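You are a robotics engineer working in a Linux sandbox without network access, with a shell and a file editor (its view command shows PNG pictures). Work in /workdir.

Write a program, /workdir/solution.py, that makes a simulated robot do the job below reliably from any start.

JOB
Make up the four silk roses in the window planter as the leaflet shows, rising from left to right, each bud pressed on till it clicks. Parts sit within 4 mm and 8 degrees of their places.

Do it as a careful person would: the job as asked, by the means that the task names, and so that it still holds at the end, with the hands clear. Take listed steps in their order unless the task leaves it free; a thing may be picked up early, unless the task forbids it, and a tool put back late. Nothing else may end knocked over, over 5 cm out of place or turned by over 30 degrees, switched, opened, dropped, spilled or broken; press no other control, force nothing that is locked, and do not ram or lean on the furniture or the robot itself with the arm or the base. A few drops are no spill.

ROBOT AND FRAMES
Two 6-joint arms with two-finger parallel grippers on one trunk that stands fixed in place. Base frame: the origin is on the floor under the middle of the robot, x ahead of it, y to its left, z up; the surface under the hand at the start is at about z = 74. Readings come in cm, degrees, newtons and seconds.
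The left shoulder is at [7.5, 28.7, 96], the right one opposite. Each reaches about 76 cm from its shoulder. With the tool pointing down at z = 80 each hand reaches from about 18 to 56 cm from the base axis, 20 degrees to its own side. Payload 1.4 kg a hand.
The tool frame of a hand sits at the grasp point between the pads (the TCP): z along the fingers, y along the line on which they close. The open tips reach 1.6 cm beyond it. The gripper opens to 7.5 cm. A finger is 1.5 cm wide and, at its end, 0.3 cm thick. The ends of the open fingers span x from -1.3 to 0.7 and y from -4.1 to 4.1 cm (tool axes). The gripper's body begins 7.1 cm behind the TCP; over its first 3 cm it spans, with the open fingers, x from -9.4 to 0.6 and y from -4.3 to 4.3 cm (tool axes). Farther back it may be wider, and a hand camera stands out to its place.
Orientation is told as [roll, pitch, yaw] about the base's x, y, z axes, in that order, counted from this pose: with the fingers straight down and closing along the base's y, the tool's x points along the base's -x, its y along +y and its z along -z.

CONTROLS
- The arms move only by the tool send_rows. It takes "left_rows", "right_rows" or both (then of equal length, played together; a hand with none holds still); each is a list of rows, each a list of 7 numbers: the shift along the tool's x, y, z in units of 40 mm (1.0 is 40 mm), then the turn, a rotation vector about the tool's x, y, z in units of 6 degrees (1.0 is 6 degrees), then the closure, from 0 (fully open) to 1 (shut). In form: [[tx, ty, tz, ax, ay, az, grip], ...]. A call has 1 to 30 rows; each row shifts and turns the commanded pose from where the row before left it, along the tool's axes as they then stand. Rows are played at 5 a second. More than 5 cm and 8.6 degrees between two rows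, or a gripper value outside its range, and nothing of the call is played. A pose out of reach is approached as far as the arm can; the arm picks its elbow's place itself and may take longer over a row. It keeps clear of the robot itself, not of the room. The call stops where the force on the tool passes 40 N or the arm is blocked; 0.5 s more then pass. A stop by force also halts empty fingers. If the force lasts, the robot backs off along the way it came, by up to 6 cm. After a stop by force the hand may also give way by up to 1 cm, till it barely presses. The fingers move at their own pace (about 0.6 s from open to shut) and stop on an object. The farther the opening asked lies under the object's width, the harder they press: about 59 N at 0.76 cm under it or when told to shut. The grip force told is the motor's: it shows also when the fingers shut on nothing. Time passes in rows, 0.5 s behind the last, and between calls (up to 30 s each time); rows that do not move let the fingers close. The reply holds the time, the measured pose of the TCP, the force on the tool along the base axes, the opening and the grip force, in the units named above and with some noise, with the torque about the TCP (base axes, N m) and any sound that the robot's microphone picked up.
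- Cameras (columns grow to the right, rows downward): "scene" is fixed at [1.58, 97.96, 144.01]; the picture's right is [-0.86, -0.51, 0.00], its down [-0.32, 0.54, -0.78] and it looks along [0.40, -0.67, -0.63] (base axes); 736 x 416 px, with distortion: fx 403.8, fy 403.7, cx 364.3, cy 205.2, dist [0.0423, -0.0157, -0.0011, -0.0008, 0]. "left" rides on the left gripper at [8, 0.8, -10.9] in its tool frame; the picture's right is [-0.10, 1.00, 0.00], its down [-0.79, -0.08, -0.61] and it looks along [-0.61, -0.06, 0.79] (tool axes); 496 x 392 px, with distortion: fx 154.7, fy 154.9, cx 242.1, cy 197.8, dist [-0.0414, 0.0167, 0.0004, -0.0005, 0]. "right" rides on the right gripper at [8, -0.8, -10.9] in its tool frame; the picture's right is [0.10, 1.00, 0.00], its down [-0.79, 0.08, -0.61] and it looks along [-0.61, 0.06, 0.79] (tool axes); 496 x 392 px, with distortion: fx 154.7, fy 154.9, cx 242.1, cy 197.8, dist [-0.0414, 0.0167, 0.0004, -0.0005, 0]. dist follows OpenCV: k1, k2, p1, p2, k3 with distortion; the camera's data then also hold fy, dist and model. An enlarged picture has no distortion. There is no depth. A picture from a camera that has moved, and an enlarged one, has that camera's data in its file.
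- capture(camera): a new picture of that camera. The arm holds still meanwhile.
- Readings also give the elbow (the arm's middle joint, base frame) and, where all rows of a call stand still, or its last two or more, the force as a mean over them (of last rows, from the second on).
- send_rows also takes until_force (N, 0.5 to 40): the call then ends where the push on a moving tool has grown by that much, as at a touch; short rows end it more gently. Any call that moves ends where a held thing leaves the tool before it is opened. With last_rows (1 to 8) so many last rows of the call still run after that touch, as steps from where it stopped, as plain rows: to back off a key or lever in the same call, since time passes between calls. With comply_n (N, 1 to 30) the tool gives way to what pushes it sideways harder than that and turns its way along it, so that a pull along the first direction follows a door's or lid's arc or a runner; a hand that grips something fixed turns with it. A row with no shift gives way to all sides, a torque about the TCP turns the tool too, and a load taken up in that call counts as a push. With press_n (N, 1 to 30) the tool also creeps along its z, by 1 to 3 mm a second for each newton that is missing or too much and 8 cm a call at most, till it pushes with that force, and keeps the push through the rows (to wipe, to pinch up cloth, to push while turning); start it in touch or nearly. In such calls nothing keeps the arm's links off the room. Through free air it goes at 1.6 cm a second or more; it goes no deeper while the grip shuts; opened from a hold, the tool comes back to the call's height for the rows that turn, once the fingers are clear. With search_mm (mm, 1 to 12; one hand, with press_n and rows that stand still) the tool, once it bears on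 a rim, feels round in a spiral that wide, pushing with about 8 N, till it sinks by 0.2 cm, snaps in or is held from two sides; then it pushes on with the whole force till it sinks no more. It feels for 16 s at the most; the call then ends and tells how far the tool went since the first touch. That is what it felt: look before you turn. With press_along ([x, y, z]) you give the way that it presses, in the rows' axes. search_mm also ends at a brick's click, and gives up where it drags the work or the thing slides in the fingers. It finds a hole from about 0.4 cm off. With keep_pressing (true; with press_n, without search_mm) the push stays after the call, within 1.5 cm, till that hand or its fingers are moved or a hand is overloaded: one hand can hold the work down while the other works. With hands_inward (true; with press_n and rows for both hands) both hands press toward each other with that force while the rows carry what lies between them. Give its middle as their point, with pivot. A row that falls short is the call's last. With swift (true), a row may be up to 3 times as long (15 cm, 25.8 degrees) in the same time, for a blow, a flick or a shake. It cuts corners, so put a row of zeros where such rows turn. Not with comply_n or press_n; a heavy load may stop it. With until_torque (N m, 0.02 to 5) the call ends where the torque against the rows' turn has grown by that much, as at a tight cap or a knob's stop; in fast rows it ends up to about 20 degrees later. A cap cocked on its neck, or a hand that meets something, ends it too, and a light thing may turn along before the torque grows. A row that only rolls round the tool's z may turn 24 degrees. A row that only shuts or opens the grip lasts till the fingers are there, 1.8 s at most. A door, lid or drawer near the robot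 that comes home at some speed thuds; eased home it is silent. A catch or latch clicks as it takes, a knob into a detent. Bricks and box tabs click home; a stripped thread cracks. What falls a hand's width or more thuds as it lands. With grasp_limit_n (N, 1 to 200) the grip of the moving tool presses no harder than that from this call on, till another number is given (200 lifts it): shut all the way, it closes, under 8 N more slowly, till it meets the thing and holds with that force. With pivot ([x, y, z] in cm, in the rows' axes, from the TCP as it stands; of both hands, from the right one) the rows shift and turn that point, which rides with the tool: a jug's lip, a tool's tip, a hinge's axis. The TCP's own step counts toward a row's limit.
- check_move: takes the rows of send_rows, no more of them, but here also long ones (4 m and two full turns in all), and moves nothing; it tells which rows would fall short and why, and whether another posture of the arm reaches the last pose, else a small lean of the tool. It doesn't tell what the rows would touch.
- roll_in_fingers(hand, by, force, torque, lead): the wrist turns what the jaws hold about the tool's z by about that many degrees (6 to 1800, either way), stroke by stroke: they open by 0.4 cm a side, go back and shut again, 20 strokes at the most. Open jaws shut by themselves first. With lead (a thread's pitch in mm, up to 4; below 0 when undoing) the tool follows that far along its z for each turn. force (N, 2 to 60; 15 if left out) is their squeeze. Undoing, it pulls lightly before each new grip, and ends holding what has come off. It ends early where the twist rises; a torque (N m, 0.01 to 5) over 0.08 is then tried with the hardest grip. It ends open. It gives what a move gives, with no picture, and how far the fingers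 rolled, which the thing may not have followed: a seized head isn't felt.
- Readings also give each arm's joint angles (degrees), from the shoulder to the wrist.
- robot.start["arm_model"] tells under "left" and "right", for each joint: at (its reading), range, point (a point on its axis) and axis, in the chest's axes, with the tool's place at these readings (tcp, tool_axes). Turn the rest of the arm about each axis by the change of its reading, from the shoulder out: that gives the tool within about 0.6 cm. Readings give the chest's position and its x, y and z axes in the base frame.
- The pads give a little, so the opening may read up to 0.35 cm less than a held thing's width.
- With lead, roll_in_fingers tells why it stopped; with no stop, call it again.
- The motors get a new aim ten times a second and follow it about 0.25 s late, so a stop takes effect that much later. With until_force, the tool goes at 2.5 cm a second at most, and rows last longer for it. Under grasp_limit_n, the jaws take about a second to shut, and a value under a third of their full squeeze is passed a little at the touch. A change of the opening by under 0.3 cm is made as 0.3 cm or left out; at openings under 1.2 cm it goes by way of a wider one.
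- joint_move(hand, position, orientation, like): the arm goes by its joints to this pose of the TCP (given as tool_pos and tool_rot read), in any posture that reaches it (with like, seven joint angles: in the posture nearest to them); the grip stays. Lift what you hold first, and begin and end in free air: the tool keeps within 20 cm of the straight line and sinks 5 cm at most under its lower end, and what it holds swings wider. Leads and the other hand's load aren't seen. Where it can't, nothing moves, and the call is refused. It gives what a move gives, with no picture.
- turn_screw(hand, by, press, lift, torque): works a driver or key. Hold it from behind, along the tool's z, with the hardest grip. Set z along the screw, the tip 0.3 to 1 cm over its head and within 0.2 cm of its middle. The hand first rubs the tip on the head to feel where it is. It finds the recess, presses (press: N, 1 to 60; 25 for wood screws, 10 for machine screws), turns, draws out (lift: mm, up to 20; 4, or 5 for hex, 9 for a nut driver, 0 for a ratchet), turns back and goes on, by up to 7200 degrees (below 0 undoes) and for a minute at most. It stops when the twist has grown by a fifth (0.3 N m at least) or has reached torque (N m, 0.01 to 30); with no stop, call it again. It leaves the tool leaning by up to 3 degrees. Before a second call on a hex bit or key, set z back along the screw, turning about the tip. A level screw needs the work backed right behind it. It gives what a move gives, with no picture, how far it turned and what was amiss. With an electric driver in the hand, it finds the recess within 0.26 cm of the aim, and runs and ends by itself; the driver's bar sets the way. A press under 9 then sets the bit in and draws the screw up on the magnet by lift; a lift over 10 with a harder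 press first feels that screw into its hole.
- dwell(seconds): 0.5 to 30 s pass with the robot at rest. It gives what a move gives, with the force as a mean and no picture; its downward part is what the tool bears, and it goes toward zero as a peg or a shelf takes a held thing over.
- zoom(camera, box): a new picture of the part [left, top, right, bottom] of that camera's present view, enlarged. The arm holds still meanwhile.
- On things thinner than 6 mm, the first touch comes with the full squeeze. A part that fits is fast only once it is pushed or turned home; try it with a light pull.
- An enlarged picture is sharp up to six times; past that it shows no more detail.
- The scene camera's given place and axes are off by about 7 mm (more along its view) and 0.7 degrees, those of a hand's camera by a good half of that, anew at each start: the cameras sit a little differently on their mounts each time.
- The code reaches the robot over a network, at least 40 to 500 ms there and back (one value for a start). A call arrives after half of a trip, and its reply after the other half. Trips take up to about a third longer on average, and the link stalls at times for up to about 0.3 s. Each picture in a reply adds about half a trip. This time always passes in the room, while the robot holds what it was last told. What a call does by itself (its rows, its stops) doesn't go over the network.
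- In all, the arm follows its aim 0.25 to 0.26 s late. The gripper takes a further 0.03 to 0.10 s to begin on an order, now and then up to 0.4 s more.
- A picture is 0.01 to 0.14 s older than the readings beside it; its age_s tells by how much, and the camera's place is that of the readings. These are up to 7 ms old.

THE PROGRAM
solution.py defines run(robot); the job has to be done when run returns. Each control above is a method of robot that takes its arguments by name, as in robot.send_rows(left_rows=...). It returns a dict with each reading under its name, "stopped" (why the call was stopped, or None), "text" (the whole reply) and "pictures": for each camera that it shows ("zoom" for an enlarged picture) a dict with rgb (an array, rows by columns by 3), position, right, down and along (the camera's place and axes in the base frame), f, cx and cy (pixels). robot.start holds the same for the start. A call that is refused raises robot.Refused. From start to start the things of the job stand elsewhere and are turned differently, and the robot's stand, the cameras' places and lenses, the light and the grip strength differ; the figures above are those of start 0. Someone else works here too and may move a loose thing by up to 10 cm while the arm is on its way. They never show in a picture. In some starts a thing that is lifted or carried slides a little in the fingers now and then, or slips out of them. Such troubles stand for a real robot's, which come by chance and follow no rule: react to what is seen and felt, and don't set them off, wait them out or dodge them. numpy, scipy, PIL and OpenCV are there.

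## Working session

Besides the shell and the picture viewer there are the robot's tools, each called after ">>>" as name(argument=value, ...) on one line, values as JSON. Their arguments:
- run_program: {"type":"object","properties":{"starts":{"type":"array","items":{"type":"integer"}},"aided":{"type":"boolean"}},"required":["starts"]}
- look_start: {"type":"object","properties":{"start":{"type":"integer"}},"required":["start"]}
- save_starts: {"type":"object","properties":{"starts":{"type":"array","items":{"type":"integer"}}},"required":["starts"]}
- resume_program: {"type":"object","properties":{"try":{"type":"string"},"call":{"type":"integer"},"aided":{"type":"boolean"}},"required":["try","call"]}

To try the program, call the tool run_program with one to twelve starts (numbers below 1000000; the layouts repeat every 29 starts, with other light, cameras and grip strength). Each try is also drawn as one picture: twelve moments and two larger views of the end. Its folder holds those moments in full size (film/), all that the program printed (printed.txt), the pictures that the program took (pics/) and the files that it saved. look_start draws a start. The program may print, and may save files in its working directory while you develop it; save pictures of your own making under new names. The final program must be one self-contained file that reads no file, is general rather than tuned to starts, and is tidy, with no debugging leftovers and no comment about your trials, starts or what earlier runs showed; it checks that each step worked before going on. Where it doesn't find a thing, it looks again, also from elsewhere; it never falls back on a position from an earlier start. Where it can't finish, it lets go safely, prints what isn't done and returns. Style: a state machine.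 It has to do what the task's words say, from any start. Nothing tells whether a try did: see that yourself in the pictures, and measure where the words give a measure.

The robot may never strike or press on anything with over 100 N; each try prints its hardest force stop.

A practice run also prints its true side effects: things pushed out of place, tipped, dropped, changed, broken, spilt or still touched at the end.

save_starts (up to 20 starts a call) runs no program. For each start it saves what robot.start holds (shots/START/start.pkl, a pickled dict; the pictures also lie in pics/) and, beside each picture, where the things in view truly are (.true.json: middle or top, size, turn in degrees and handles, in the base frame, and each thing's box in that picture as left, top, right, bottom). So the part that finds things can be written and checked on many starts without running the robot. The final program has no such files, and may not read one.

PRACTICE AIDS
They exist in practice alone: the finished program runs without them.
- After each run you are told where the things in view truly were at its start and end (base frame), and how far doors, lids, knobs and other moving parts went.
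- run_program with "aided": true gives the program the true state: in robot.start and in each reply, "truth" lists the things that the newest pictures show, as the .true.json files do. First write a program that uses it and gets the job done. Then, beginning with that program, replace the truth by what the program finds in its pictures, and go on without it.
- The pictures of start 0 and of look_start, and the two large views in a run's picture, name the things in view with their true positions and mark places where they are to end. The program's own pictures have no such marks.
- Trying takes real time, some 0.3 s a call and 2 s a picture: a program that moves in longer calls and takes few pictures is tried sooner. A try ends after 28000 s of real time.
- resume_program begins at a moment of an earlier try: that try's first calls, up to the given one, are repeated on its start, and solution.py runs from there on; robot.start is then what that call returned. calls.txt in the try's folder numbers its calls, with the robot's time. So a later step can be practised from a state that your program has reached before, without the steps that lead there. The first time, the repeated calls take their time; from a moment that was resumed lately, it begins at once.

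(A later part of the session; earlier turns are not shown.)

```bash
cd /workdir && cat src/50_world.py
```

```text
# ---------------------------------------------------------------------------------------------
# The map of the table
# ---------------------------------------------------------------------------------------------

class Block:
    """A box, from low to high in the frame T."""

    def __init__(self, T, low, high):
        self.T, self.low, self.high = T, np.array(low, float), np.array(high, float)
        self.corners = transform(T, corners(low, high))

    def distance(self, points):
        beyond = abs(transform(inverse(self.T), points) - (self.low + self.high) / 2) - (self.high - self.low) / 2
        return norm(np.maximum(beyond, 0)) + np.minimum(beyond.max(-1), 0)

    def crossed(self, starts, ends):
        """Whether the lines from starts to ends pass through it."""
        starts, ends = transform(inverse(self.T), starts), transform(inverse(self.T), ends)
        a, b = ((side - starts) / (ends - starts + 1e-9) for side in (self.low, self.high))
        return np.maximum(np.minimum(a, b).max(-1), 0) < np.minimum(np.maximum(a, b).min(-1), 1)


@dataclass(eq=False)
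class Part:
    shape: Shape
    colour: int
    T: np.ndarray = None                 # None while it is lost or in a hand
    rose: int = None                     # which rose it is part of, once it sits there

    def __str__(self):
        return COLOUR_NAMES[self.colour] + self.shape.name

    @property
    def middle(self):
        return transform(self.T, self.shape.middle)

    def pieces(self):
        return self.shape.pieces(self.colour)


STANDING = [1e-4, 1e-4, 0.3, 0.6, 0.6, 0.3]                        # spreads for fit_outline
LEANING = [1.5 * DEG, 1.5 * DEG, 1e-4, 0.5, 0.5, 0.15]
ANYHOW = [0.4, 0.4, 0.4, 0.6, 0.6, 0.6]
RESTARTS = [about(axis, angle * DEG) for angle in (180, 90, -90, 30, -30, 180) for axis in range(3)]
ROBOT_BLOCKS = [Block(np.eye(4), [-20, -42, 0], [16.5, 43, 88]), Block(np.eye(4), [-12, -8, 0], [8, 8, 200])]


def colour_share(labels, colour):
    """For labels (views by places), how far the views agree that each place has the colour."""
    yes = (labels == colour).sum(0)
    no = ((labels == PLAIN) | (labels == WOOD) & (colour != WOOD)).sum(0)
    return yes / (yes + 1.5 * no + 0.8) * (yes > 1)


def plan_view(views, z, cell, low=WORK_LOW, high=WORK_HIGH):
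    """A grid over the table at height z, and each view's labels on it."""
    x, y = np.meshgrid(*(np.arange(a, b, cell) for a, b in zip(low, high)), indexing="ij")
    grid = np.stack([x, y, np.full(x.shape, z)], -1)
    labels = np.full((len(views), *x.shape), HIDDEN, np.uint8)
    for view, own in zip(views, labels):
        to_camera = view.T[:3, :3].T @ np.array([cell * Y, cell * X, grid[0, 0] - view.eye]).T
        warped = cv2.warpPerspective(view.labels, view.K @ to_camera, x.shape[::-1], borderValue=HIDDEN,
                                     flags=cv2.INTER_NEAREST | cv2.WARP_INVERSE_MAP)
        depth = x * view.T[0, 2] + y * view.T[1, 2] + view.depth(z * Z)
        np.copyto(own, warped, where=(depth > 2) & (depth < 62))
    return grid, labels


def match_figure(share, grid, centres, half):
    """Finds rectangles of these half sizes and centres, in a row from left to right, in a plan view.

    Returns how well they stand out and their pose on the table.
    """
    cell = norm(grid[1, 0] - grid[0, 0])
    steps = np.arange(-int(15 / cell), int(15 / cell) + 1) * cell
    offsets = np.stack(np.meshgrid(steps, steps, indexing="ij"), -1)
    best = -1, None
    for R in about(2, np.arange(-150, -29, 2) * DEG):
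        beyond = np.min([np.maximum(*(abs(offsets @ R[:2, :2] - centre) - half).T).T for centre in centres], 0)
        inside, border = np.clip(0.5 - beyond / cell, 0, 1), (beyond > 0) & (beyond < 1.2)
        kernel = (inside / inside.sum() - 0.6 * border / border.sum()).astype(np.float32)
        scores = cv2.filter2D(share.astype(np.float32) ** 2, -1, kernel, borderType=cv2.BORDER_REPLICATE)
        if scores.max() > best[0]:
            best = scores.max(), pose(R, [*grid.reshape(-1, 3)[scores.argmax(), :2], TABLE_Z])
    return best


def best_views(views, point, count):
    """Views that show the point large, from directions that differ."""
    views = [view for view in views if view.label_at(point) != HIDDEN]
    merit = np.array([view.f ** 0.5 / norm(point - view.eye) for view in views])
    chosen = []
    while len(chosen) < min(count, len(views)):
        chosen.append(views[merit.argmax()])
        merit[merit.argmax()] = -1
        merit *= [min(0.3 + angle_between(view.eye - point, chosen[-1].eye - point), 1) for view in views]
    return chosen


def guess_poses(shape, anchors, share, grid):
    """A few unlike poses, each with its score, in which the shape just fills the places that have its colour."""
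    cell, origin = norm(grid[1, 0, 0] - grid[0, 0, 0]), grid[0, 0, 0]
    turns, anchor = shape.attitudes(), shape.body[0].mean(0)
    strides = np.array(share.strides) // share.itemsize
    inside, outside = (np.rint((points - anchor) @ turns.swapaxes(1, 2) / cell).astype(int) @ strides
                       for points in (shape.marrow, shape.halo))
    scores = np.array([share.take(inside + index, mode="clip").mean(1)
                       - share.take(outside + index, mode="clip").mean(1) / 2
                       for index in np.rint((anchors - origin) / cell).astype(int) @ strides])
    lowest = anchors[:, 2:] + (turns[:, 2] @ (shape.skin - anchor).T).min(1) - TABLE_Z
    scores *= (lowest > -0.6) & (lowest < PLANTER_HEIGHT + 0.5)
    poses, scores, guesses = pose(turns, anchors[scores.argmax(0)] - turns @ anchor), scores.max(0), []
    for kind in (turns[:, 2, 2] > 0.999, turns[:, 2, 2] < -0.999, True, True, True):
        best = (scores * kind).argmax()
        guesses.append((scores[best], shape, poses[best]))
        scores = scores * (angle_between(turns[:, :, 2], turns[best, :, 2]) > 35 * DEG)
    return guesses


class World:
    """Where things are."""

    def __init__(self):
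        self.parts = [Part(shape, GREEN) for shape in STEMS + [SPRIG] * 4 + [CALYX] * 4]
        self.parts += [Part(shape, colour) for shape in (RING, BUD) for colour in ROSE_COLOURS]
        self.planter = self.rack = self.leaflet = self.table = None
        self.planter_sure, self.trays = False, []

    @property
    def mapped(self):
        return bool(self.planter and self.rack and self.leaflet)

    def placed(self, but=()):
        return [part for part in self.parts if part.T is not None and part not in but]

    def rose(self, index):
        """The parts that sit on this rose, from the stem up."""
        return [part for part in self.parts if part.rose == index]

    def mouth(self, index):
        """Where the rose's next part goes in or on: the rim of its socket, or the tip of its stem."""
        height = STEMS[index].height - SOCKET_DEPTH if self.rose(index) else 0
        return self.planter.T @ pose(np.eye(3), SOCKETS[index] + height * Z)

    def perch(self, part):
        """The rose on which a loose part hangs, if any."""
        return next((index for index in range(4) if norm((part.T - self.mouth(index))[:2, 3]) < 1
                     and part.T[2, 2] > 0.9), None)

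    def set_planter(self, T):
        for part in self.placed():
            if part.rose is not None:
                part.T = T @ inverse(self.planter.T) @ part.T
        self.planter = Block(T, [*-PLANTER_HALF, 0], [*PLANTER_HALF, PLANTER_HEIGHT])
        self.planter_sure = True

    def clearance(self, points, but=(), far=8.0, table=True):
        """How far the points are from the table and all that is on it, up to far."""
        flat = points.reshape(-1, 3)
        gaps = np.minimum(flat[:, 2] - TABLE_Z * table, far)
        for block in (self.planter, self.rack, self.leaflet, *self.trays, *ROBOT_BLOCKS):
            near = ((flat > block.corners.min(0) - far) & (flat < block.corners.max(0) + far)).all(1)
            gaps[near] = np.minimum(gaps[near], block.distance(flat[near]))
        skins = [transform(part.T, part.shape.skin) for part in self.placed(but)]
        if skins:
            gaps = np.minimum(gaps, cKDTree(np.concatenate(skins)).query(flat, eps=0.03, distance_upper_bound=far)[0])
        return gaps.reshape(points.shape[:-1])

    def clean(self, view, points, colours, but=(), around=1.0):
        """The view without what hides the points, or has one of the colours and lies behind them."""
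        middle = points.mean(0)
        sight, size = middle - view.eye, norm(points - middle).max()
        cover = [block.corners for block in (self.planter, self.rack, *self.trays)
                 if block.crossed(view.eye, points + 0.3 * Z).any()]
        behind = [(GREEN, self.planter.corners[1::2])]
        behind += [(YELLOW, transform(self.planter.T, rim.points)) for rim in SOCKET_RIMS]
        for part in self.placed(but):
            line = part.middle - view.eye
            if angle_between(line, sight) < part.shape.extent / norm(line) + (size + around) / norm(sight):
                pieces = [transform(part.T, piece.points) for piece in part.pieces()]
                cover += pieces if norm(line) < norm(sight) else []
                behind += [(part.colour, piece) for piece in pieces]
        view = view.without(cover)
        for colour in set(colours):
            view.hide([piece for own, piece in behind if own == colour], spare=list(set(colours) - {colour}))
        return view

    def find_room(self):
        """The table surely reaches over all that lies between the things on it."""
        feet = [block.corners[::2] for block in (self.planter, self.rack, *self.trays)]
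        hull = cv2.convexHull(np.vstack(feet + [part.middle for part in self.placed()])[:, :2].astype(np.float32))
        spots = lattice([*WORK_LOW, TABLE_Z], [*WORK_HIGH, TABLE_Z], 1.5)
        self.table = spots[[cv2.pointPolygonTest(hull, spot[:2], True) > 1.5 for spot in spots]]

    def free_spots(self, part, count):
        """Bare places on the table, first those that both arms reach well."""
        room = self.clearance(self.table + Z, [part], far=9.0, table=False)
        reach = np.max([norm((self.table - shoulder)[:, :2]) for shoulder in SHOULDER.values()], 0)
        merit, spots = room - 0.25 * np.maximum(reach - 46, 0), []
        for _ in range(count):
            spots.append(self.table[merit.argmax()])
            merit = merit - np.maximum(9 - norm(self.table - spots[-1]), 0)
        return spots

    def find_leaflet(self, spots):
        """The leaflet leans back by 30 degrees; most spots that the pictures share lie on its print."""
        spots = spots[(spots[:, 2] > TABLE_Z + 2) & (spots[:, 0] > 45)] - TABLE_Z * Z
        best = 0
        for R in about(2, np.arange(-45, 45, 0.5) * DEG) @ about(1, 30 * DEG):
            local = spots @ R
            depth = np.median(local[:, 0])
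            flat = abs(local[:, 0] - depth) < 0.5
            if flat.sum() > max(best, 40):
                best, across = flat.sum(), local[flat, 1]
                across = max((across[abs(across - y) < 21] for y in np.median(across) + np.arange(-15, 16)), key=len)
                right, left = np.percentile(across, [0.5, 99.5])
                half = max(left - right, 82 - (left - right)) / 2
                foot = R @ [depth, (left + right) / 2, depth * np.tan(30 * DEG)] + TABLE_Z * Z
                self.leaflet = Block(pose(R, foot), [-0.2, -half, -1], [8, half, 35])

    def find_rack(self, views):
        """Finds the rack by the row of stems in it."""
        layers = [plan_view(views, TABLE_Z + z, 0.25) for z in (4.5, 5.5, 6.5, 8, 10)]
        share = np.mean([colour_share(labels, GREEN) for _, labels in layers], 0)
        score, T = match_figure(share, layers[0][0], RACK_HOLES[:, :2], 0.3)
        if score > 0.08:
            self.rack = Block(T, [*-RACK_HALF, 0], [*RACK_HALF, RACK_HEIGHT])

    def find_trays(self, views):
        grid, labels = plan_view(views, TABLE_Z + TRAY_HEIGHT, 0.3)
        share, self.trays = colour_share(labels, WOOD), []
        for half in TRAY_HALVES:
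            for block in (self.rack, *self.trays):
                share[block.distance(grid) < 0.4] = 0
            score, T = match_figure(share, grid, [0], half)
            if score > 0.3:
                self.trays.append(Block(T, [*-half - 0.1, 0], [*half + 0.1, TRAY_HEIGHT]))

    def find_planter(self, views):
        """Finds the planter by its four brass sockets."""
        grid, labels = plan_view(views, TABLE_Z + PLANTER_HEIGHT, 0.3)
        brass = colour_share(np.where(labels == GREEN, PLAIN, labels), YELLOW)
        _, T = match_figure(brass, grid, SOCKETS[:, :2], 0.85)
        near = {view for socket in transform(T, SOCKETS[::3]) for view in best_views(views, socket, 4)}
        fit = fit_outline(SOCKET_RIMS, T, [view.with_brass() for view in views if view in near], STANDING, slack=0.8)
        note('planter', fit, fit.T[:3, 3])  #DEV
        if fit.agreement > 0.45:
            self.set_planter(fit.T)

    def confirm_planter(self, view):
        """Puts the planter's place in doubt if the view shows that its sockets aren't there."""
        view = self.clean(view, transform(self.planter.T, SOCKETS), []).with_brass()
        fit = locate(SOCKET_RIMS, self.planter.T, view, reach=0.8)
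        note('planter there', fit)  #DEV
        if fit.sought[0] > 6 and fit.agreement < 0.2 and view.f > 7 * norm(self.planter.T[:3, 3] - view.eye):
            self.planter_sure = False
        return self.planter_sure

    def find_stems(self, views, lost):
        """Finds which of the lost stems stands in which hole of the rack."""
        fits = []
        holes = transform(self.rack.T, RACK_HOLES)
        for k, hole in enumerate(holes):
            if all(norm(part.T[:3, 3] - hole) > 1.5 for part in self.placed()):
                line = hole + np.outer([4, 12, 19], Z)
                others = [lathe([(0.6, 0), (0.7, STEMS[-1].height)]) + other for other in np.delete(holes, k, 0)]
                near = [self.clean(view, line, [GREEN]).without(others) for view in best_views(views, line[1], 6)]
                fits.append([fit_outline(above(stem.pieces(), RACK_HEIGHT), pose(np.eye(3), hole), near, LEANING)
                             for stem in lost])
        order = max(itertools.permutations(fits, len(lost)), default=[],
                    key=lambda rows: sum(row[k].merit for k, row in enumerate(rows)))
        for k, row in enumerate(order):
            if row[k].agreement > 0.35:
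                lost[k].T = row[k].T

    def find_parts(self, views, parts):
        """Looks in the views for these lost parts."""
        if stems := [part for part in parts if part.shape in STEMS]:
            self.find_stems(views, stems)
        for colour in (GREEN, *ROSE_COLOURS):
            lost = [part for part in parts if part.T is None and part.colour == colour]
            for spot in self.unexplained(views, colour) if lost else ():
                while lost and self.recognise(views, spot, lost):
                    lost = [part for part in lost if part.T is None]

    def unexplained(self, views, colour):
        """Places where the views agree on the colour, though nothing known lies there."""
        known = [transform(part.T, piece.points) for part in self.placed() for piece in part.pieces()]
        views = [view.without([self.planter.corners, self.rack.corners, *known]) for view in views]
        share = 0
        for height in (0.5, 1.1, 2.0, 3.0, 5.7, 7.0):
            grid, labels = plan_view(views, TABLE_Z + height, 0.35)
            share = np.maximum(share, colour_share(labels, colour) * (self.leaflet.distance(grid) > 0.8))
        share = ndimage.gaussian_filter(share, 0.7)
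        peaks = (share > 0.42) & (share == ndimage.maximum_filter(share, 13))
        spots = []
        for spot in grid[peaks][np.argsort(-share[peaks])]:
            if all(norm(spot - other) > 2.5 for other in spots):
                spots.append(spot)
        return spots[:24]

    def recognise(self, views, spot, lost):
        """Tries the lost parts (all of one colour) in every attitude near the spot, and places the best."""
        colour, cell = lost[0].colour, 0.3
        shapes = list(dict.fromkeys(part.shape for part in lost))
        foot = np.r_[spot[:2], TABLE_Z + 0.6]
        views = [self.clean(view, np.array([foot + 3 * Z, foot + 8 * Z]), [colour], around=4)
                 for view in best_views(views, foot + 2 * Z, 10)]
        views = [view for view in views if not self.planter.crossed(view.eye, foot)]
        extent = max(shape.extent for shape in shapes)
        low, high = spot[:2] - 1.5 * extent - 2.5, spot[:2] + 1.5 * extent + 2.5
        bold = [view.thickened(colour, 0.18 * view.f / view.depth(foot)) for view in views]
        layers = [plan_view(bold, TABLE_Z + z, cell, low, high) for z in np.arange(-0.6, 2 * extent + 6, cell)]
        grid = np.stack([places for places, _ in layers], 2)
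        share = ndimage.gaussian_filter(np.stack([colour_share(labels, colour) for _, labels in layers], 2), 0.5)
        near = share * (norm(grid[..., :2] - spot[:2]) < 2.5)
        solid = grid[near > max(0.4, 0.8 * near.max())]
        if len(solid) < 3:
            return False
        guesses = [guess for shape in shapes for guess in guess_poses(shape, thinned(solid, 90), share, grid)]
        enough = max(0.25, 0.8 * max(score for score, _, _ in guesses))
        fits = [(self.fit_loose(shape, colour, T, views[:5]), shape) for score, shape, T in guesses if score > enough]
        for count, turn in enumerate(RESTARTS if fits else ()):
            fit, shape = max(fits, key=lambda pair: pair[0].merit)
            turned = fit.T @ pose(turn, shape.middle - turn @ shape.middle)
            fits.append((self.fit_loose(shape, colour, turned, views[:5]), shape))
            if fit.agreement > 0.8 and count >= (8 if shape is BUD else 1):
                break
        fits = [(fit, shape) for fit, shape in fits if fit.agreement > 0.6 and fit.doubt < 0.15
                and abs(self.clearance(transform(fit.T, shape.skin)).min()) < 0.7]
        if fits:
            fit, shape = max(fits, key=lambda pair: pair[0].merit)
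            part = next(part for part in lost if part.shape is shape)
            part.T = fit.T
            note('found', part, part.middle, angle_between(part.T[:3, 2], Z) / DEG, fit)  #DEV
        return bool(fits)

    def fit_loose(self, shape, colour, T, views, but=()):
        """Fits a part that lies about; one that is nearly on end is taken to stand if it fits as well so."""
        views = [self.clean(view, transform(T, shape.marrow), [colour], but) for view in views]
        fit = fit_outline(shape.pieces(colour), T, views, ANYHOW, slack=min(0.2 * shape.extent, 0.8), steps=9)
        if shape not in STEMS and (fit.T[2, 2] > 0.97 if shape.leaves else abs(fit.T[2, 2]) > 0.7):
            R = swing(fit.T[:3, 2], np.sign(fit.T[2, 2]) * Z) @ fit.T[:3, :3]
            upright = pose(R, transform(fit.T, shape.middle) - R @ shape.middle)
            standing = fit_outline(shape.pieces(colour), upright, views, STANDING, slack=0.35, steps=5)
            if standing.agreement > fit.agreement - (0.06 if shape.leaves else 0.2):
                return standing
        return fit

    def confirm(self, part, views):
        """Measures a loose part's pose anew, or forgets it if the last view shows that the part isn't there."""
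        points = transform(part.T, part.shape.marrow)
        views = [self.clean(view, points, [part.colour], [part]) for view in views]
        tilt = 0.12 if angle_between(part.T[:3, 2], Z) > 8 * DEG else 1.5 * DEG
        fit = fit_outline(part.pieces(), part.T, views, [tilt, tilt, 0.2, 0.3, 0.3, 0.17], slack=0.7)
        note('confirm', fit, transform(fit.T, part.shape.middle) - part.middle)  #DEV
        part.T = fit.T if fit.found[-1] > 0.5 * fit.sought[-1] - 1 else None
        return part.T is not None

    def rose_offset(self, index, part, T, views):
        """How far the rose is from its place on the map, if the part is at T; None if the views don't tell."""
        rose, pieces = [own for own in self.rose(index) if own is not part], part.shape.pieces(part.colour, T)
        base = [piece for own in rose for piece in own.shape.pieces(own.colour, own.T)]
        mouth = self.mouth(index)[:3, 3]
        part_views = [self.clean(view, transform(T, part.shape.marrow), [part.colour], [part]) for view in views]
        if rose:
            base = above(base, mouth[2] - SPIKE - 0.7)
            views = [self.clean(view, np.array([mouth, mouth - SPIKE * Z]), [own.colour for own in rose], [part, *rose])
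                     for view in views]
        else:
            base = [replace(SOCKET_RIMS[index], points=transform(self.planter.T, SOCKET_RIMS[index].points))]
            views = [self.clean(view, mouth[None], [], [part]).with_brass() for view in views]
        return offset_between(pieces, part_views, base,
                              [view.without([piece.points for piece in above(pieces, TABLE_Z + PLANTER_HEIGHT)])
                               for view in views])
```

```bash
cd /workdir && cat src/60_arm.py
```

```text
# ---------------------------------------------------------------------------------------------
# Moving an arm
# ---------------------------------------------------------------------------------------------

class Trouble(Exception):
    """A step has not worked."""


TREMBLE = np.outer([0, 2.2, -2.0, 1.8, -1.6, 1.45, -1.3, 1.15, -1.0, 0.8, -0.6, 0], [1, 1, -1, 1, 1, 1])
STIFFNESS = np.array([80.0, 80.0, 80.0, 10.0, 10.0, 10.0])            # N m per radian
PICTURE, PICTURE_CENTRE, FOCAL_LENGTH = np.array([496, 392]), np.array([245, 197]), 153.0
WIDE_BOXES = ([0, 10, 248, 206], [248, 10, 496, 206])


def dead_band(side, q):
    """How far friction holds each joint back; it grows with the joint's load."""
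    load = abs(gravity_torques(side, q))
    return np.minimum([0.2, 0.07, 0.05, 0.2, 0.3, 0.32] + load * [0, 0.076, 0.068, 0.3, 0.3, 0], 1.05) * DEG


class Arm:
    """One arm, moved by the true poses of its hand. It leads its aim by what friction holds back."""

    def __init__(self, robot, side):
        self.robot, self.side, self.model = robot, side, ArmModel(side)
        self.other = None
        self.read(robot.start)
        self.goal = self.aim = self.q    # the joint readings that are wanted, and those that are commanded
        self.closure = 1 - self.opening / FULL_OPEN
        self.part = self.hold = None     # what the hand holds, and its pose in the tool frame
        self.clicked = False

    def read(self, reply):
        R = Rotation.from_euler("xyz", reply[f"{self.side}_tool_rot"], degrees=True).as_matrix() @ TOOL_DOWN
        self.q = joints_for(self.side, pose(R, reply[f"{self.side}_tool_pos"]))
        self.force = np.array(reply.get(f"{self.side}_mean force", reply[f"{self.side}_ft_force"]))  #DEV
        self.opening = reply[f"{self.side}_gripper_width"]

    @property
    def tool(self):
        return self.model.tool(self.q)

    @property
    def held(self):
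        return self.tool @ self.hold

    def play(self, aims, **options):
        path = np.array([self.aim, *aims])
        steps = inverse(forward(self.side, path[:-1])) @ forward(self.side, path[1:])
        long = np.flatnonzero((norm(steps[:, :3, 3]) > 4.9) | (norm(rotvec(steps[:, :3, :3])) > 8.4 * DEG))
        aims = np.insert(path[1:], long, (path[long] + path[long + 1]) / 2, axis=0)
        for first in range(0, len(aims), 30):
            poses = forward(self.side, np.array([self.aim, *aims[first:first + 30]]))
            steps = inverse(poses[:-1]) @ poses[1:]
            rows = np.c_[steps[:, :3, 3] / 4, rotvec(steps[:, :3, :3]) / (6 * DEG),
                         np.full(len(steps), np.clip(self.closure, 0, 1))]
            reply = self.robot.send_rows(**{f"{self.side}_rows": rows.tolist()}, **options)
            self.aim = aims[first + len(rows) - 1]
            self.read(reply)
            self.other.read(reply)
            self.clicked |= any(sound in str(reply.get("heard")) for sound in ("click", "snap"))
            if reply["stopped"] or "out of reach" in reply["text"]:
                self.goal = self.aim = self.q
                raise Trouble(f"the {self.side} arm was stopped: {reply['stopped'] or 'out of reach'}")

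    def follow(self, path, pace, settle=False):
        """Goes through joint readings at about pace (cm a row); with settle it ends in a fading tremble."""
        path = np.array([self.goal, *path])
        poses = forward(self.side, path)
        steps = inverse(poses[:-1]) @ poses[1:]
        turns = np.maximum(norm(rotvec(steps[:, :3, :3])), abs(np.diff(path, axis=0)).max(1))
        way = np.r_[0, np.cumsum(np.maximum(norm(steps[:, :3, 3]), turns / (1.8 * DEG)) + 1e-9)]
        s = np.linspace(0, 1, int(way[-1] / pace) + 2)
        s = s - 0.3 * np.sin(2 * np.pi * s) / (2 * np.pi)
        rows = np.array([np.interp(s * way[-1], way, joint) for joint in path.T]).T
        leads = np.clip(np.diff(rows, axis=0) / (0.06 * DEG), -1, 1)
        bands, self.goal = dead_band(self.side, rows[1:]), path[-1]
        self.play([*rows[1:] + leads * bands, *(self.goal + TREMBLE * bands[-1] if settle else ())])

    def line(self, T, pace=1.0, settle=False):
        self.follow(self.model.joints(straight(self.model.tool(self.goal), T)), pace, settle)

    def poise(self, T, tolerance):
        """Brings the hand to T through free air. Trembling frees the joints, and so shows where the aim truly is."""
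        for _ in range(3):
            self.line(T, settle=True)
            tip = self.hold[:3, 3] if self.part else np.zeros(3)
            note('poise', transform(self.tool - T, tip))  #DEV
            if norm(transform(self.tool - T, tip)) < tolerance:
                break
            self.goal = self.aim = self.aim + np.clip(0.7 * (self.q - self.aim), -3 * DEG, 3 * DEG)

    def nudge(self, T):
        """Makes up what the hand is short of T, without a tremble, and returns how far off it stays."""
        for _ in range(2):
            if norm((T - self.tool)[:3, 3]) > 0.25:
                self.goal = self.model.joints(T)
                short, lead = self.goal - self.q, self.aim - self.q
                turned = np.clip(short / (0.3 * DEG), -1, 1) * dead_band(self.side, self.goal)
                self.shift_aim(self.goal + np.where(short * lead > 0, lead, turned))
                note('nudged', (self.tool - T)[:3, 3])  #DEV
        return norm((T - self.tool)[:3, 3])

    def rise(self, height):
        """Goes straight up by so much, or as far as it reaches."""
        tools = shifted(self.tool, np.outer(np.arange(0.5, height + 0.5, 0.5), Z))
        if len(tools) and (reached := self.model.slack(tools) > 2 * DEG).any():
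            self.relax()
            self.line(tools[reached][-1])

    def lower(self, T, settle=False):
        """Brings the held part gently toward T and returns how far above it the part stays."""
        self.line(T @ inverse(self.hold), 0.3, settle)
        return (self.held - T)[2, 3]

    def bear(self, force):
        """Sets the aim so far beyond the goal that the hand, held up there, pushes with this force (N)."""
        tips = transform(self.model.tool(self.goal + np.r_[np.zeros((1, 6)), 1e-4 * np.eye(6)]), self.hold[:3, 3])
        torques = (tips[1:] - tips[0]) / 1e-4 @ force / 100
        give = torques * (1 / STIFFNESS + self.model.errors[6:12])
        self.shift_aim(self.goal + give + np.tanh(torques / 0.2) * dead_band(self.side, self.goal) / 2)

    def relax(self):
        """Takes the aim back to where the hand is, so that it pushes on nothing."""
        self.goal = self.q
        self.shift_aim(self.goal)

    def shift_aim(self, aim):
        self.play(np.linspace(self.aim, aim, int(abs(aim - self.aim).max() / DEG) + 2)[1:])

    def grip(self, force):
        self.closure = 1.0
        self.play([self.aim] * 2, grasp_limit_n=force)

    def spans(self, shape):
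        """Whether the fingers are as far apart as they are on such a part."""
        return max(shape.grip_width - 0.7, 0.15) < self.opening < shape.grip_width + 0.45

    def open(self, width):
        self.closure = 1 - width / FULL_OPEN
        self.play([self.aim] * 2)

    def zoom(self, box):
        picture = self.robot.zoom(camera=self.side, box=[int(round(b)) for b in box])["pictures"]["zoom"]
        return View(self.model, picture, self.opening, (self.other.model, self.other.q, self.other.opening))

    def look(self, points, margin):
        """An enlarged picture of the points and of so much around them."""
        local = transform(inverse(self.model.camera(self.q)), points)
        pixels = local[:, :2] / np.maximum(local[:, 2:], 1) * FOCAL_LENGTH + PICTURE_CENTRE
        needed = np.ptp(pixels, axis=0) + 2 * margin * FOCAL_LENGTH / max(local[:, 2].mean(), 1)
        size = PICTURE * np.clip((needed / PICTURE).max(), 1 / 6, 0.7)
        corner = np.clip((pixels.min(0) + pixels.max(0) - size) / 2, 0, PICTURE - size)
        return self.zoom([*corner, *corner + size])
```

```bash
cd /workdir && cat src/70_plan.py
```

```text
# ---------------------------------------------------------------------------------------------
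# Planning: free ways, viewpoints and grasps
# ---------------------------------------------------------------------------------------------

SPINS = pose(about(2, np.arange(30) * 12 * DEG), np.zeros(3))
GRIP_POINTS = {(-0.25, 0, 0.8): 0.0, (-0.05, 0, 1.25): 2.5}           # in the tool frame, each with its cost
TUCKED = np.array([-20, 110, 60, 0, 0]) * DEG
HOVER, MOUTH_GAP = 6.0, 1.5              # how high a hand waits over a grasp, and a part over its socket or stem
REGRASP_COST = 4.0


def hand_beads(opening):
    """Balls (centre in the tool frame, radius) that fill the fingers, the gripper and the camera."""
    heights, back, front, _ = np.array(FINGER_SECTIONS[::-1]).T
    beads = []
    for z, count in ((1.45, 3), (0.9, 3), (0.2, 3), (-0.7, 3), (-1.8, 3), (-3.2, 3), (-5.2, 4)):
        r = 0.15 + 0.15 * (1.45 - z)
        across = np.linspace(np.interp(z, heights, back) + r, np.interp(z, heights, front) - r, count)
        beads += [(x, side * (opening / 2 + r), z, r) for x in across for side in (-1, 1)]
    beads += [(x, y, -8.3, 2.2) for x in (-7.8, -4.4, -1.0) for y in (-2.8, 0, 2.8)]
    beads += [(-4.4, 0, z, 3.6) for z in (-12, -16.5)] + [(x, 0, -12, 1.2) for x in (0.5, 3, 5.5)]
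    return np.array(beads + [(8.6, 0, -11.8, 2.4)])


def body_beads(model, tools, opening):
    """Centres and radii of balls that fill the whole arm, for each pose of its hand."""
    shoulder, elbow, pitch, _, _ = link_frames(model.side, model.posture(tools), model.flaws)
    hand = hand_beads(opening)
    links = [transform(shoulder, np.outer([12, 19, 26], Z)), transform(elbow, np.outer([7, 13, 19, 25], Z)),
             transform(pitch, [(0, 0, 4), (-4, 0, WRIST_LINK), (-7.5, 0, WRIST_LINK)])]
    return np.concatenate([transform(tools, hand[:, :3]), *links], -2), np.r_[hand[:, 3], np.full(10, 4.2)]


def open_width(shape):
    return min(shape.grip_width + 1.6, FULL_OPEN)


def seat_depth(shape):
    return SEATS.get(shape, SOCKET_DEPTH)


def seat_spins(shape):
    """The turns, against the planter, with which a part may sit on its rose."""
    return SPINS[::15] @ pose(about(2, LEAF_HEADING), np.zeros(3)) if shape is SPRIG else SPINS


@functools.cache
def grasps_of(shape):
    """Poses of the hand in the part's frame, by spin and by kind, and what each costs (infinite: it won't do)."""
    kinds = [(pose(R, height * Z - R @ point), cost + 0.7 * rank) for rank, height in enumerate(shape.grip_heights)
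             for point, cost in GRIP_POINTS.items() for R in about(1, np.arange(-180, 180, 10) * DEG) @ TOOL_DOWN]
    spins, costs = SPINS, np.tile([cost for _, cost in kinds], (len(SPINS), 1))
    if shape is CALYX:                   # the pads take it by the sepals' tips, which may lie off its middle
        tips = 1.8 * about(2, np.arange(5) * 72 * DEG)[:, :, 1] @ SPINS[:, :3, :3]
        x, y = tips[..., 0], tips[..., 1]
        touched = (y > y.max(1, keepdims=True) - 0.05) | (y < y.min(1, keepdims=True) + 0.05)
        spins = SPINS @ pose(np.eye(3), np.outer(np.mean(x, 1, where=touched), X))
        costs[touched.sum(1) > 2] += 0.5
    grasps = spins[:, None] @ np.array([grasp for grasp, _ in kinds])
    jutting = shape.skin[norm(shape.skin[:, :2]) > shape.grip_width / 2 + 0.17]
    if len(jutting):
        beads = hand_beads(shape.grip_width)
        gaps = cKDTree(jutting).query(transform(grasps, beads[:, :3]), distance_upper_bound=4)[0] - beads[:, 3]
        costs += np.where(gaps.min(-1) > 0.1, 30 * np.maximum(0.45 - gaps.min(-1), 0), np.inf)
    return grasps, costs


class Planner:
    def __init__(self, world, arms):
        self.world, self.arms, self.random = world, arms, np.random.default_rng(0)

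    def clearance(self, arm, points, but=(), other_tool=None):
        """How far the points are from all things and, given the pose of its hand, from the other arm."""
        gaps = self.world.clearance(points, but)
        if other_tool is not None:
            centres, radii = body_beads(arm.other.model, other_tool, arm.other.opening)
            distances, nearest = cKDTree(centres.reshape(-1, 3)).query(points, distance_upper_bound=14)
            gaps = np.minimum(gaps, distances - 1.7 * radii[nearest % len(radii)])
        return gaps

    def gaps(self, arm, tools, opening, but=(), other_tool=None):
        """The room around each ball of the arm, for each pose of its hand."""
        centres, radii = body_beads(arm.model, tools, opening)
        return self.clearance(arm, centres, but, other_tool) - radii

    def in_the_way(self, arm, tool):
        """Whether the other arm stands near the direct way to this pose of the hand."""
        centres, radii = body_beads(arm.model, arm.model.tool(np.linspace(arm.q, arm.model.joints(tool), 9)[2:]), FULL_OPEN)
        others, _ = body_beads(arm.other.model, arm.other.tool, FULL_OPEN)
        return (cKDTree(others).query(centres)[0] - radii).min() < 11

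    def route(self, arm, goal):
        """Joint readings along a free way to the goal, over raised postures where need be; None if there is none."""
        def detours(q):
            tucked = np.r_[q[0], TUCKED]
            raised = shifted(arm.model.tool(q), np.outer([4, 9, 16], Z))
            return [q, *arm.model.joints(raised)[arm.model.slack(raised) > DEG], (q + tucked) / 2, tucked,
                    *(q - np.outer([10, 22, 35], np.eye(6)[1]) * DEG)]

        def steps(a, b):
            return np.linspace(a, b, int(abs(a - b).max() / (2 * DEG)) + 2)[1:]

        def room(path):
            tools = arm.model.tool(path)
            gaps = self.gaps(arm, tools, arm.opening, other_tool=arm.other.tool).min(1)
            if arm.part:
                load = transform(tools @ arm.hold, arm.part.shape.marrow)
                gaps = np.minimum(gaps, self.clearance(arm, load, other_tool=arm.other.tool).min(1))
            return gaps

        def cost(a, b):
            gaps = room(steps(a, b))
            return len(gaps) + 2 * (np.maximum(3.5 - gaps, 0) ** 2).sum() + 500 * np.maximum(0.6 - gaps, 0).sum()

        starts, ends = ([(cost(q, via), via) for via in detours(q)] for q in (arm.q, goal))
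        pairs = [(out + back, a, b) for out, a in starts for back, b in ends]
        least, path = np.inf, None
        for known, a, b in sorted(pairs, key=lambda pair: pair[0]):
            if known + len(steps(a, b)) < least and (total := known + cost(a, b)) < least:
                least, path = total, np.concatenate([steps(arm.q, a), steps(a, b), steps(b, goal)])
        gaps = room(path)
        return path if gaps.min() > min(gaps[0], gaps[-1], 0) - 0.3 else None

    def viewpoint(self, arm, point, distance, slope, tried, across=(), but=(), other_tool=None):
        """Cost and pose of the hand for a clear look down at the point, at about this distance and slope.

        The look is to cross those from the places in across, and to differ from those from the places in tried.
        """
        bearing, dip, stretch, turn, pitch = self.random.uniform(
            [-np.pi, slope - 15 * DEG, 1, -50 * DEG, 0], [np.pi, slope + 20 * DEG, 2.6, 50 * DEG, 80 * DEG], (8000, 5)).T
        sights = about(2, bearing) @ about(1, dip) @ X
        R, camera = about(2, bearing + turn) @ about(1, -pitch) @ TOOL_DOWN, arm.model.camera_in_tool()
        tools = pose(R, point - (distance * stretch)[:, None] * sights - R @ camera[:3, 3])
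        local = transform(inverse(tools @ camera), point)
        column, row = local[:, :2].T / np.maximum(local[:, 2], 1e-3)
        usable = (abs(column) < 0.8) & (row > -0.85) & (row < -0.4) & (arm.model.slack(tools) > 5 * DEG)
        costs = 1.5 * stretch + ((dip - slope) / (25 * DEG)) ** 2
        for eye in across:
            costs += 4 * (unit(sights[:, :2]) @ unit((point - eye)[:2])) ** 4
        for eye in tried:
            costs += 2.5 * np.exp(-(angle_between(sights, point - eye) / (25 * DEG)) ** 2)
        best = np.flatnonzero(usable)[np.argsort(costs[usable])[:250]]
        tools, other_tool = tools[best], arm.other.tool if other_tool is None else other_tool
        lines = point - sights[best, None] * np.r_[-12:0:3, 3:distance:1.5][:, None]
        blocked = np.clip(2.5 - self.clearance(arm, lines, but, other_tool), 0, 2.5).sum(1)
        room = self.gaps(arm, tools, FULL_OPEN, other_tool=other_tool).min(1)
        costs = np.where(room > 2.5, costs[best] + 0.6 * blocked, np.inf)
        return (costs.min(), tools[costs.argmin()]) if len(best) else (np.inf, None)

    def hand_costs(self, arm, tools, opening, lift, but=()):
        """What it costs to come down from so high to each pose of the hand; infinite where it can't be done."""
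        costs = np.full(tools.shape[:-2], np.inf)
        slack = np.minimum(arm.model.slack(tools), arm.model.slack(shifted(tools, lift * Z)))
        usable = (slack > 4 * DEG) & (tools[..., 2, 2] < 0.1)
        costs[usable] = 8 * DEG / slack[usable] + (tools[usable][:, 2, 1] / 0.35) ** 2
        eyes = transform(tools, arm.model.camera_in_tool()[:3, 3]) + 2 * Z
        costs += sum(1.5 * block.crossed(eyes, transform(tools, Z)) for block in (self.world.planter, self.world.rack))
        for height in (0, 0.4 * lift, lift):
            usable = np.isfinite(costs)
            gaps = self.gaps(arm, shifted(tools[usable], height * Z), opening, but)
            costs[usable] += np.where(gaps.min(1) > -0.2, 10 * (np.maximum(0.7 - gaps, 0) ** 3).sum(1), np.inf)
        return costs

    def fitting_costs(self, arm, part, rose, tools):
        """The same at the part's seat, where a hand that leans outward sees best what it does."""
        costs = self.hand_costs(arm, tools, open_width(part.shape), seat_depth(part.shape) + MOUTH_GAP,
                                [part, *self.world.rose(rose)[:1]])
        return costs + ((np.arctan2(-tools[..., 2, 0], -tools[..., 2, 2]) - 32 * DEG) / (20 * DEG)) ** 2

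    def seats(self, part, rose):
        return self.world.mouth(rose) @ shifted(seat_spins(part.shape), -seat_depth(part.shape) * Z)

    def grasp_costs(self, part, T, but=()):
        """By arm, spin and kind, the cost of each grasp of the part at T."""
        grasps, own = grasps_of(part.shape)
        costs = np.array([own, own])
        for arm, cost in zip(self.arms, costs):
            cost[own < np.inf] += self.hand_costs(arm, T @ grasps[own < np.inf], open_width(part.shape), HOVER, but)
        return costs

    def direct_costs(self, part, rose):
        """By arm, spin and kind of grasp, the cost of fitting the part to the rose."""
        tools = self.seats(part, rose)[0] @ grasps_of(part.shape)[0]
        costs = np.array([self.fitting_costs(arm, part, rose, tools) for arm in self.arms])
        return best_of_alike(costs, len(seat_spins(part.shape)))

    def rests(self, part, direct, lying):
        """Poses in which the part may be set down, the cost from each on, and that of each grasp by way of them."""
        shape, poses, costs = part.shape, [], []
        for spot in self.world.free_spots(part, 6) if shape not in STEMS else ():
            poses += list(shifted(SPINS, spot))
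            first = self.grasp_costs(part, poses[-len(SPINS)], [part])
            own = np.nan_to_num(grasps_of(shape)[1], posinf=1e3)
            costs += [np.roll(first - own, -k, 1) + own for k in range(len(SPINS))]
        for spot in self.world.free_spots(part, 4) if lying or shape in STEMS else ():
            for R in SPINS[::3, :3, :3] @ shape.lying:
                T = pose(R, spot - R @ shape.middle * [1, 1, 0] - (shape.skin @ R[2]).min() * Z)
                alike = SPINS[::len(SPINS) // (shape.leaves or len(SPINS))]
                poses += list(T @ alike)
                costs += [self.grasp_costs(part, T, [part])] * len(alike)
        poses, costs = np.array(poses), best_of_alike(np.array(costs), shape.leaves or len(SPINS))
        costs[self.world.clearance(transform(poses, shape.marrow), [part], table=False).min(1) < 1.2] = np.inf
        by_rest = np.inf
        for _ in range(3):
            onward = (costs + np.minimum(direct, by_rest)).min((1, 2, 3)) + REGRASP_COST
            by_rest = (costs + onward[:, None, None, None]).min(0)
        return poses, onward, by_rest

    def best_grasp(self, parts, rose, tried):
        """Cost, part, arm and grasp for bringing one of these like parts to the rose, unlike the hand poses tried."""
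        direct, plans = self.direct_costs(parts[0], rose), []
        here = {part: self.grasp_costs(part, part.T) for part in parts}
        for part, tool in itertools.product(parts, tried):
            change = inverse(tool) @ part.T @ grasps_of(part.shape)[0] - np.eye(4)
            here[part] += 4 * np.exp(-((change / [0.5, 0.5, 0.5, 3]) ** 2).sum((-1, -2)))
        for regrasp, lying in ((False, False), (True, False), (True, True)):
            for part in parts:
                costs = here[part] + (self.rests(part, direct, lying)[2] if regrasp else direct)
                side, spin, kind = np.unravel_index(costs.argmin(), costs.shape)
                plans.append((costs.min(), part, self.arms[side], grasps_of(part.shape)[0][spin, kind]))
            best = min(plans, key=lambda plan: plan[0])
            if best[0] < here[best[1]].min() + direct.min() + REGRASP_COST * (1 + 2 * regrasp):
                break
        return best

    def best_place(self, arm, rose, aside):
        """The pose to which the held part goes next, and whether that is its seat on the rose (never with aside)."""
        part, grasp = arm.part, inverse(arm.hold)
        seats, direct = self.seats(part, rose), self.direct_costs(part, rose)
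        costs = self.fitting_costs(arm, part, rose, seats @ grasp)
        best = np.inf if aside else costs.min() - 1, seats[costs.argmin()], True
        for lying in (False, True):
            if best[0] < direct.min() + REGRASP_COST * (1 + 2 * lying):
                break
            poses, onward, _ = self.rests(part, direct, lying)
            costs = np.minimum(onward, 1e3) + self.hand_costs(arm, poses @ grasp, open_width(part.shape), HOVER)
            best = min(best, (costs.min(), poses[costs.argmin()], False), key=lambda place: place[0])
        if best[0] == np.inf:
            raise Trouble(f"there is no place for the {part}")
        return best[1:]


def best_of_alike(costs, count):
    """For costs by spin and kind, the least among the count spins that come to the same."""
    folded = costs.reshape(*costs.shape[:-2], count, -1, costs.shape[-1])
    return np.broadcast_to(folded.min(-3, keepdims=True), folded.shape).reshape(costs.shape).copy()
```

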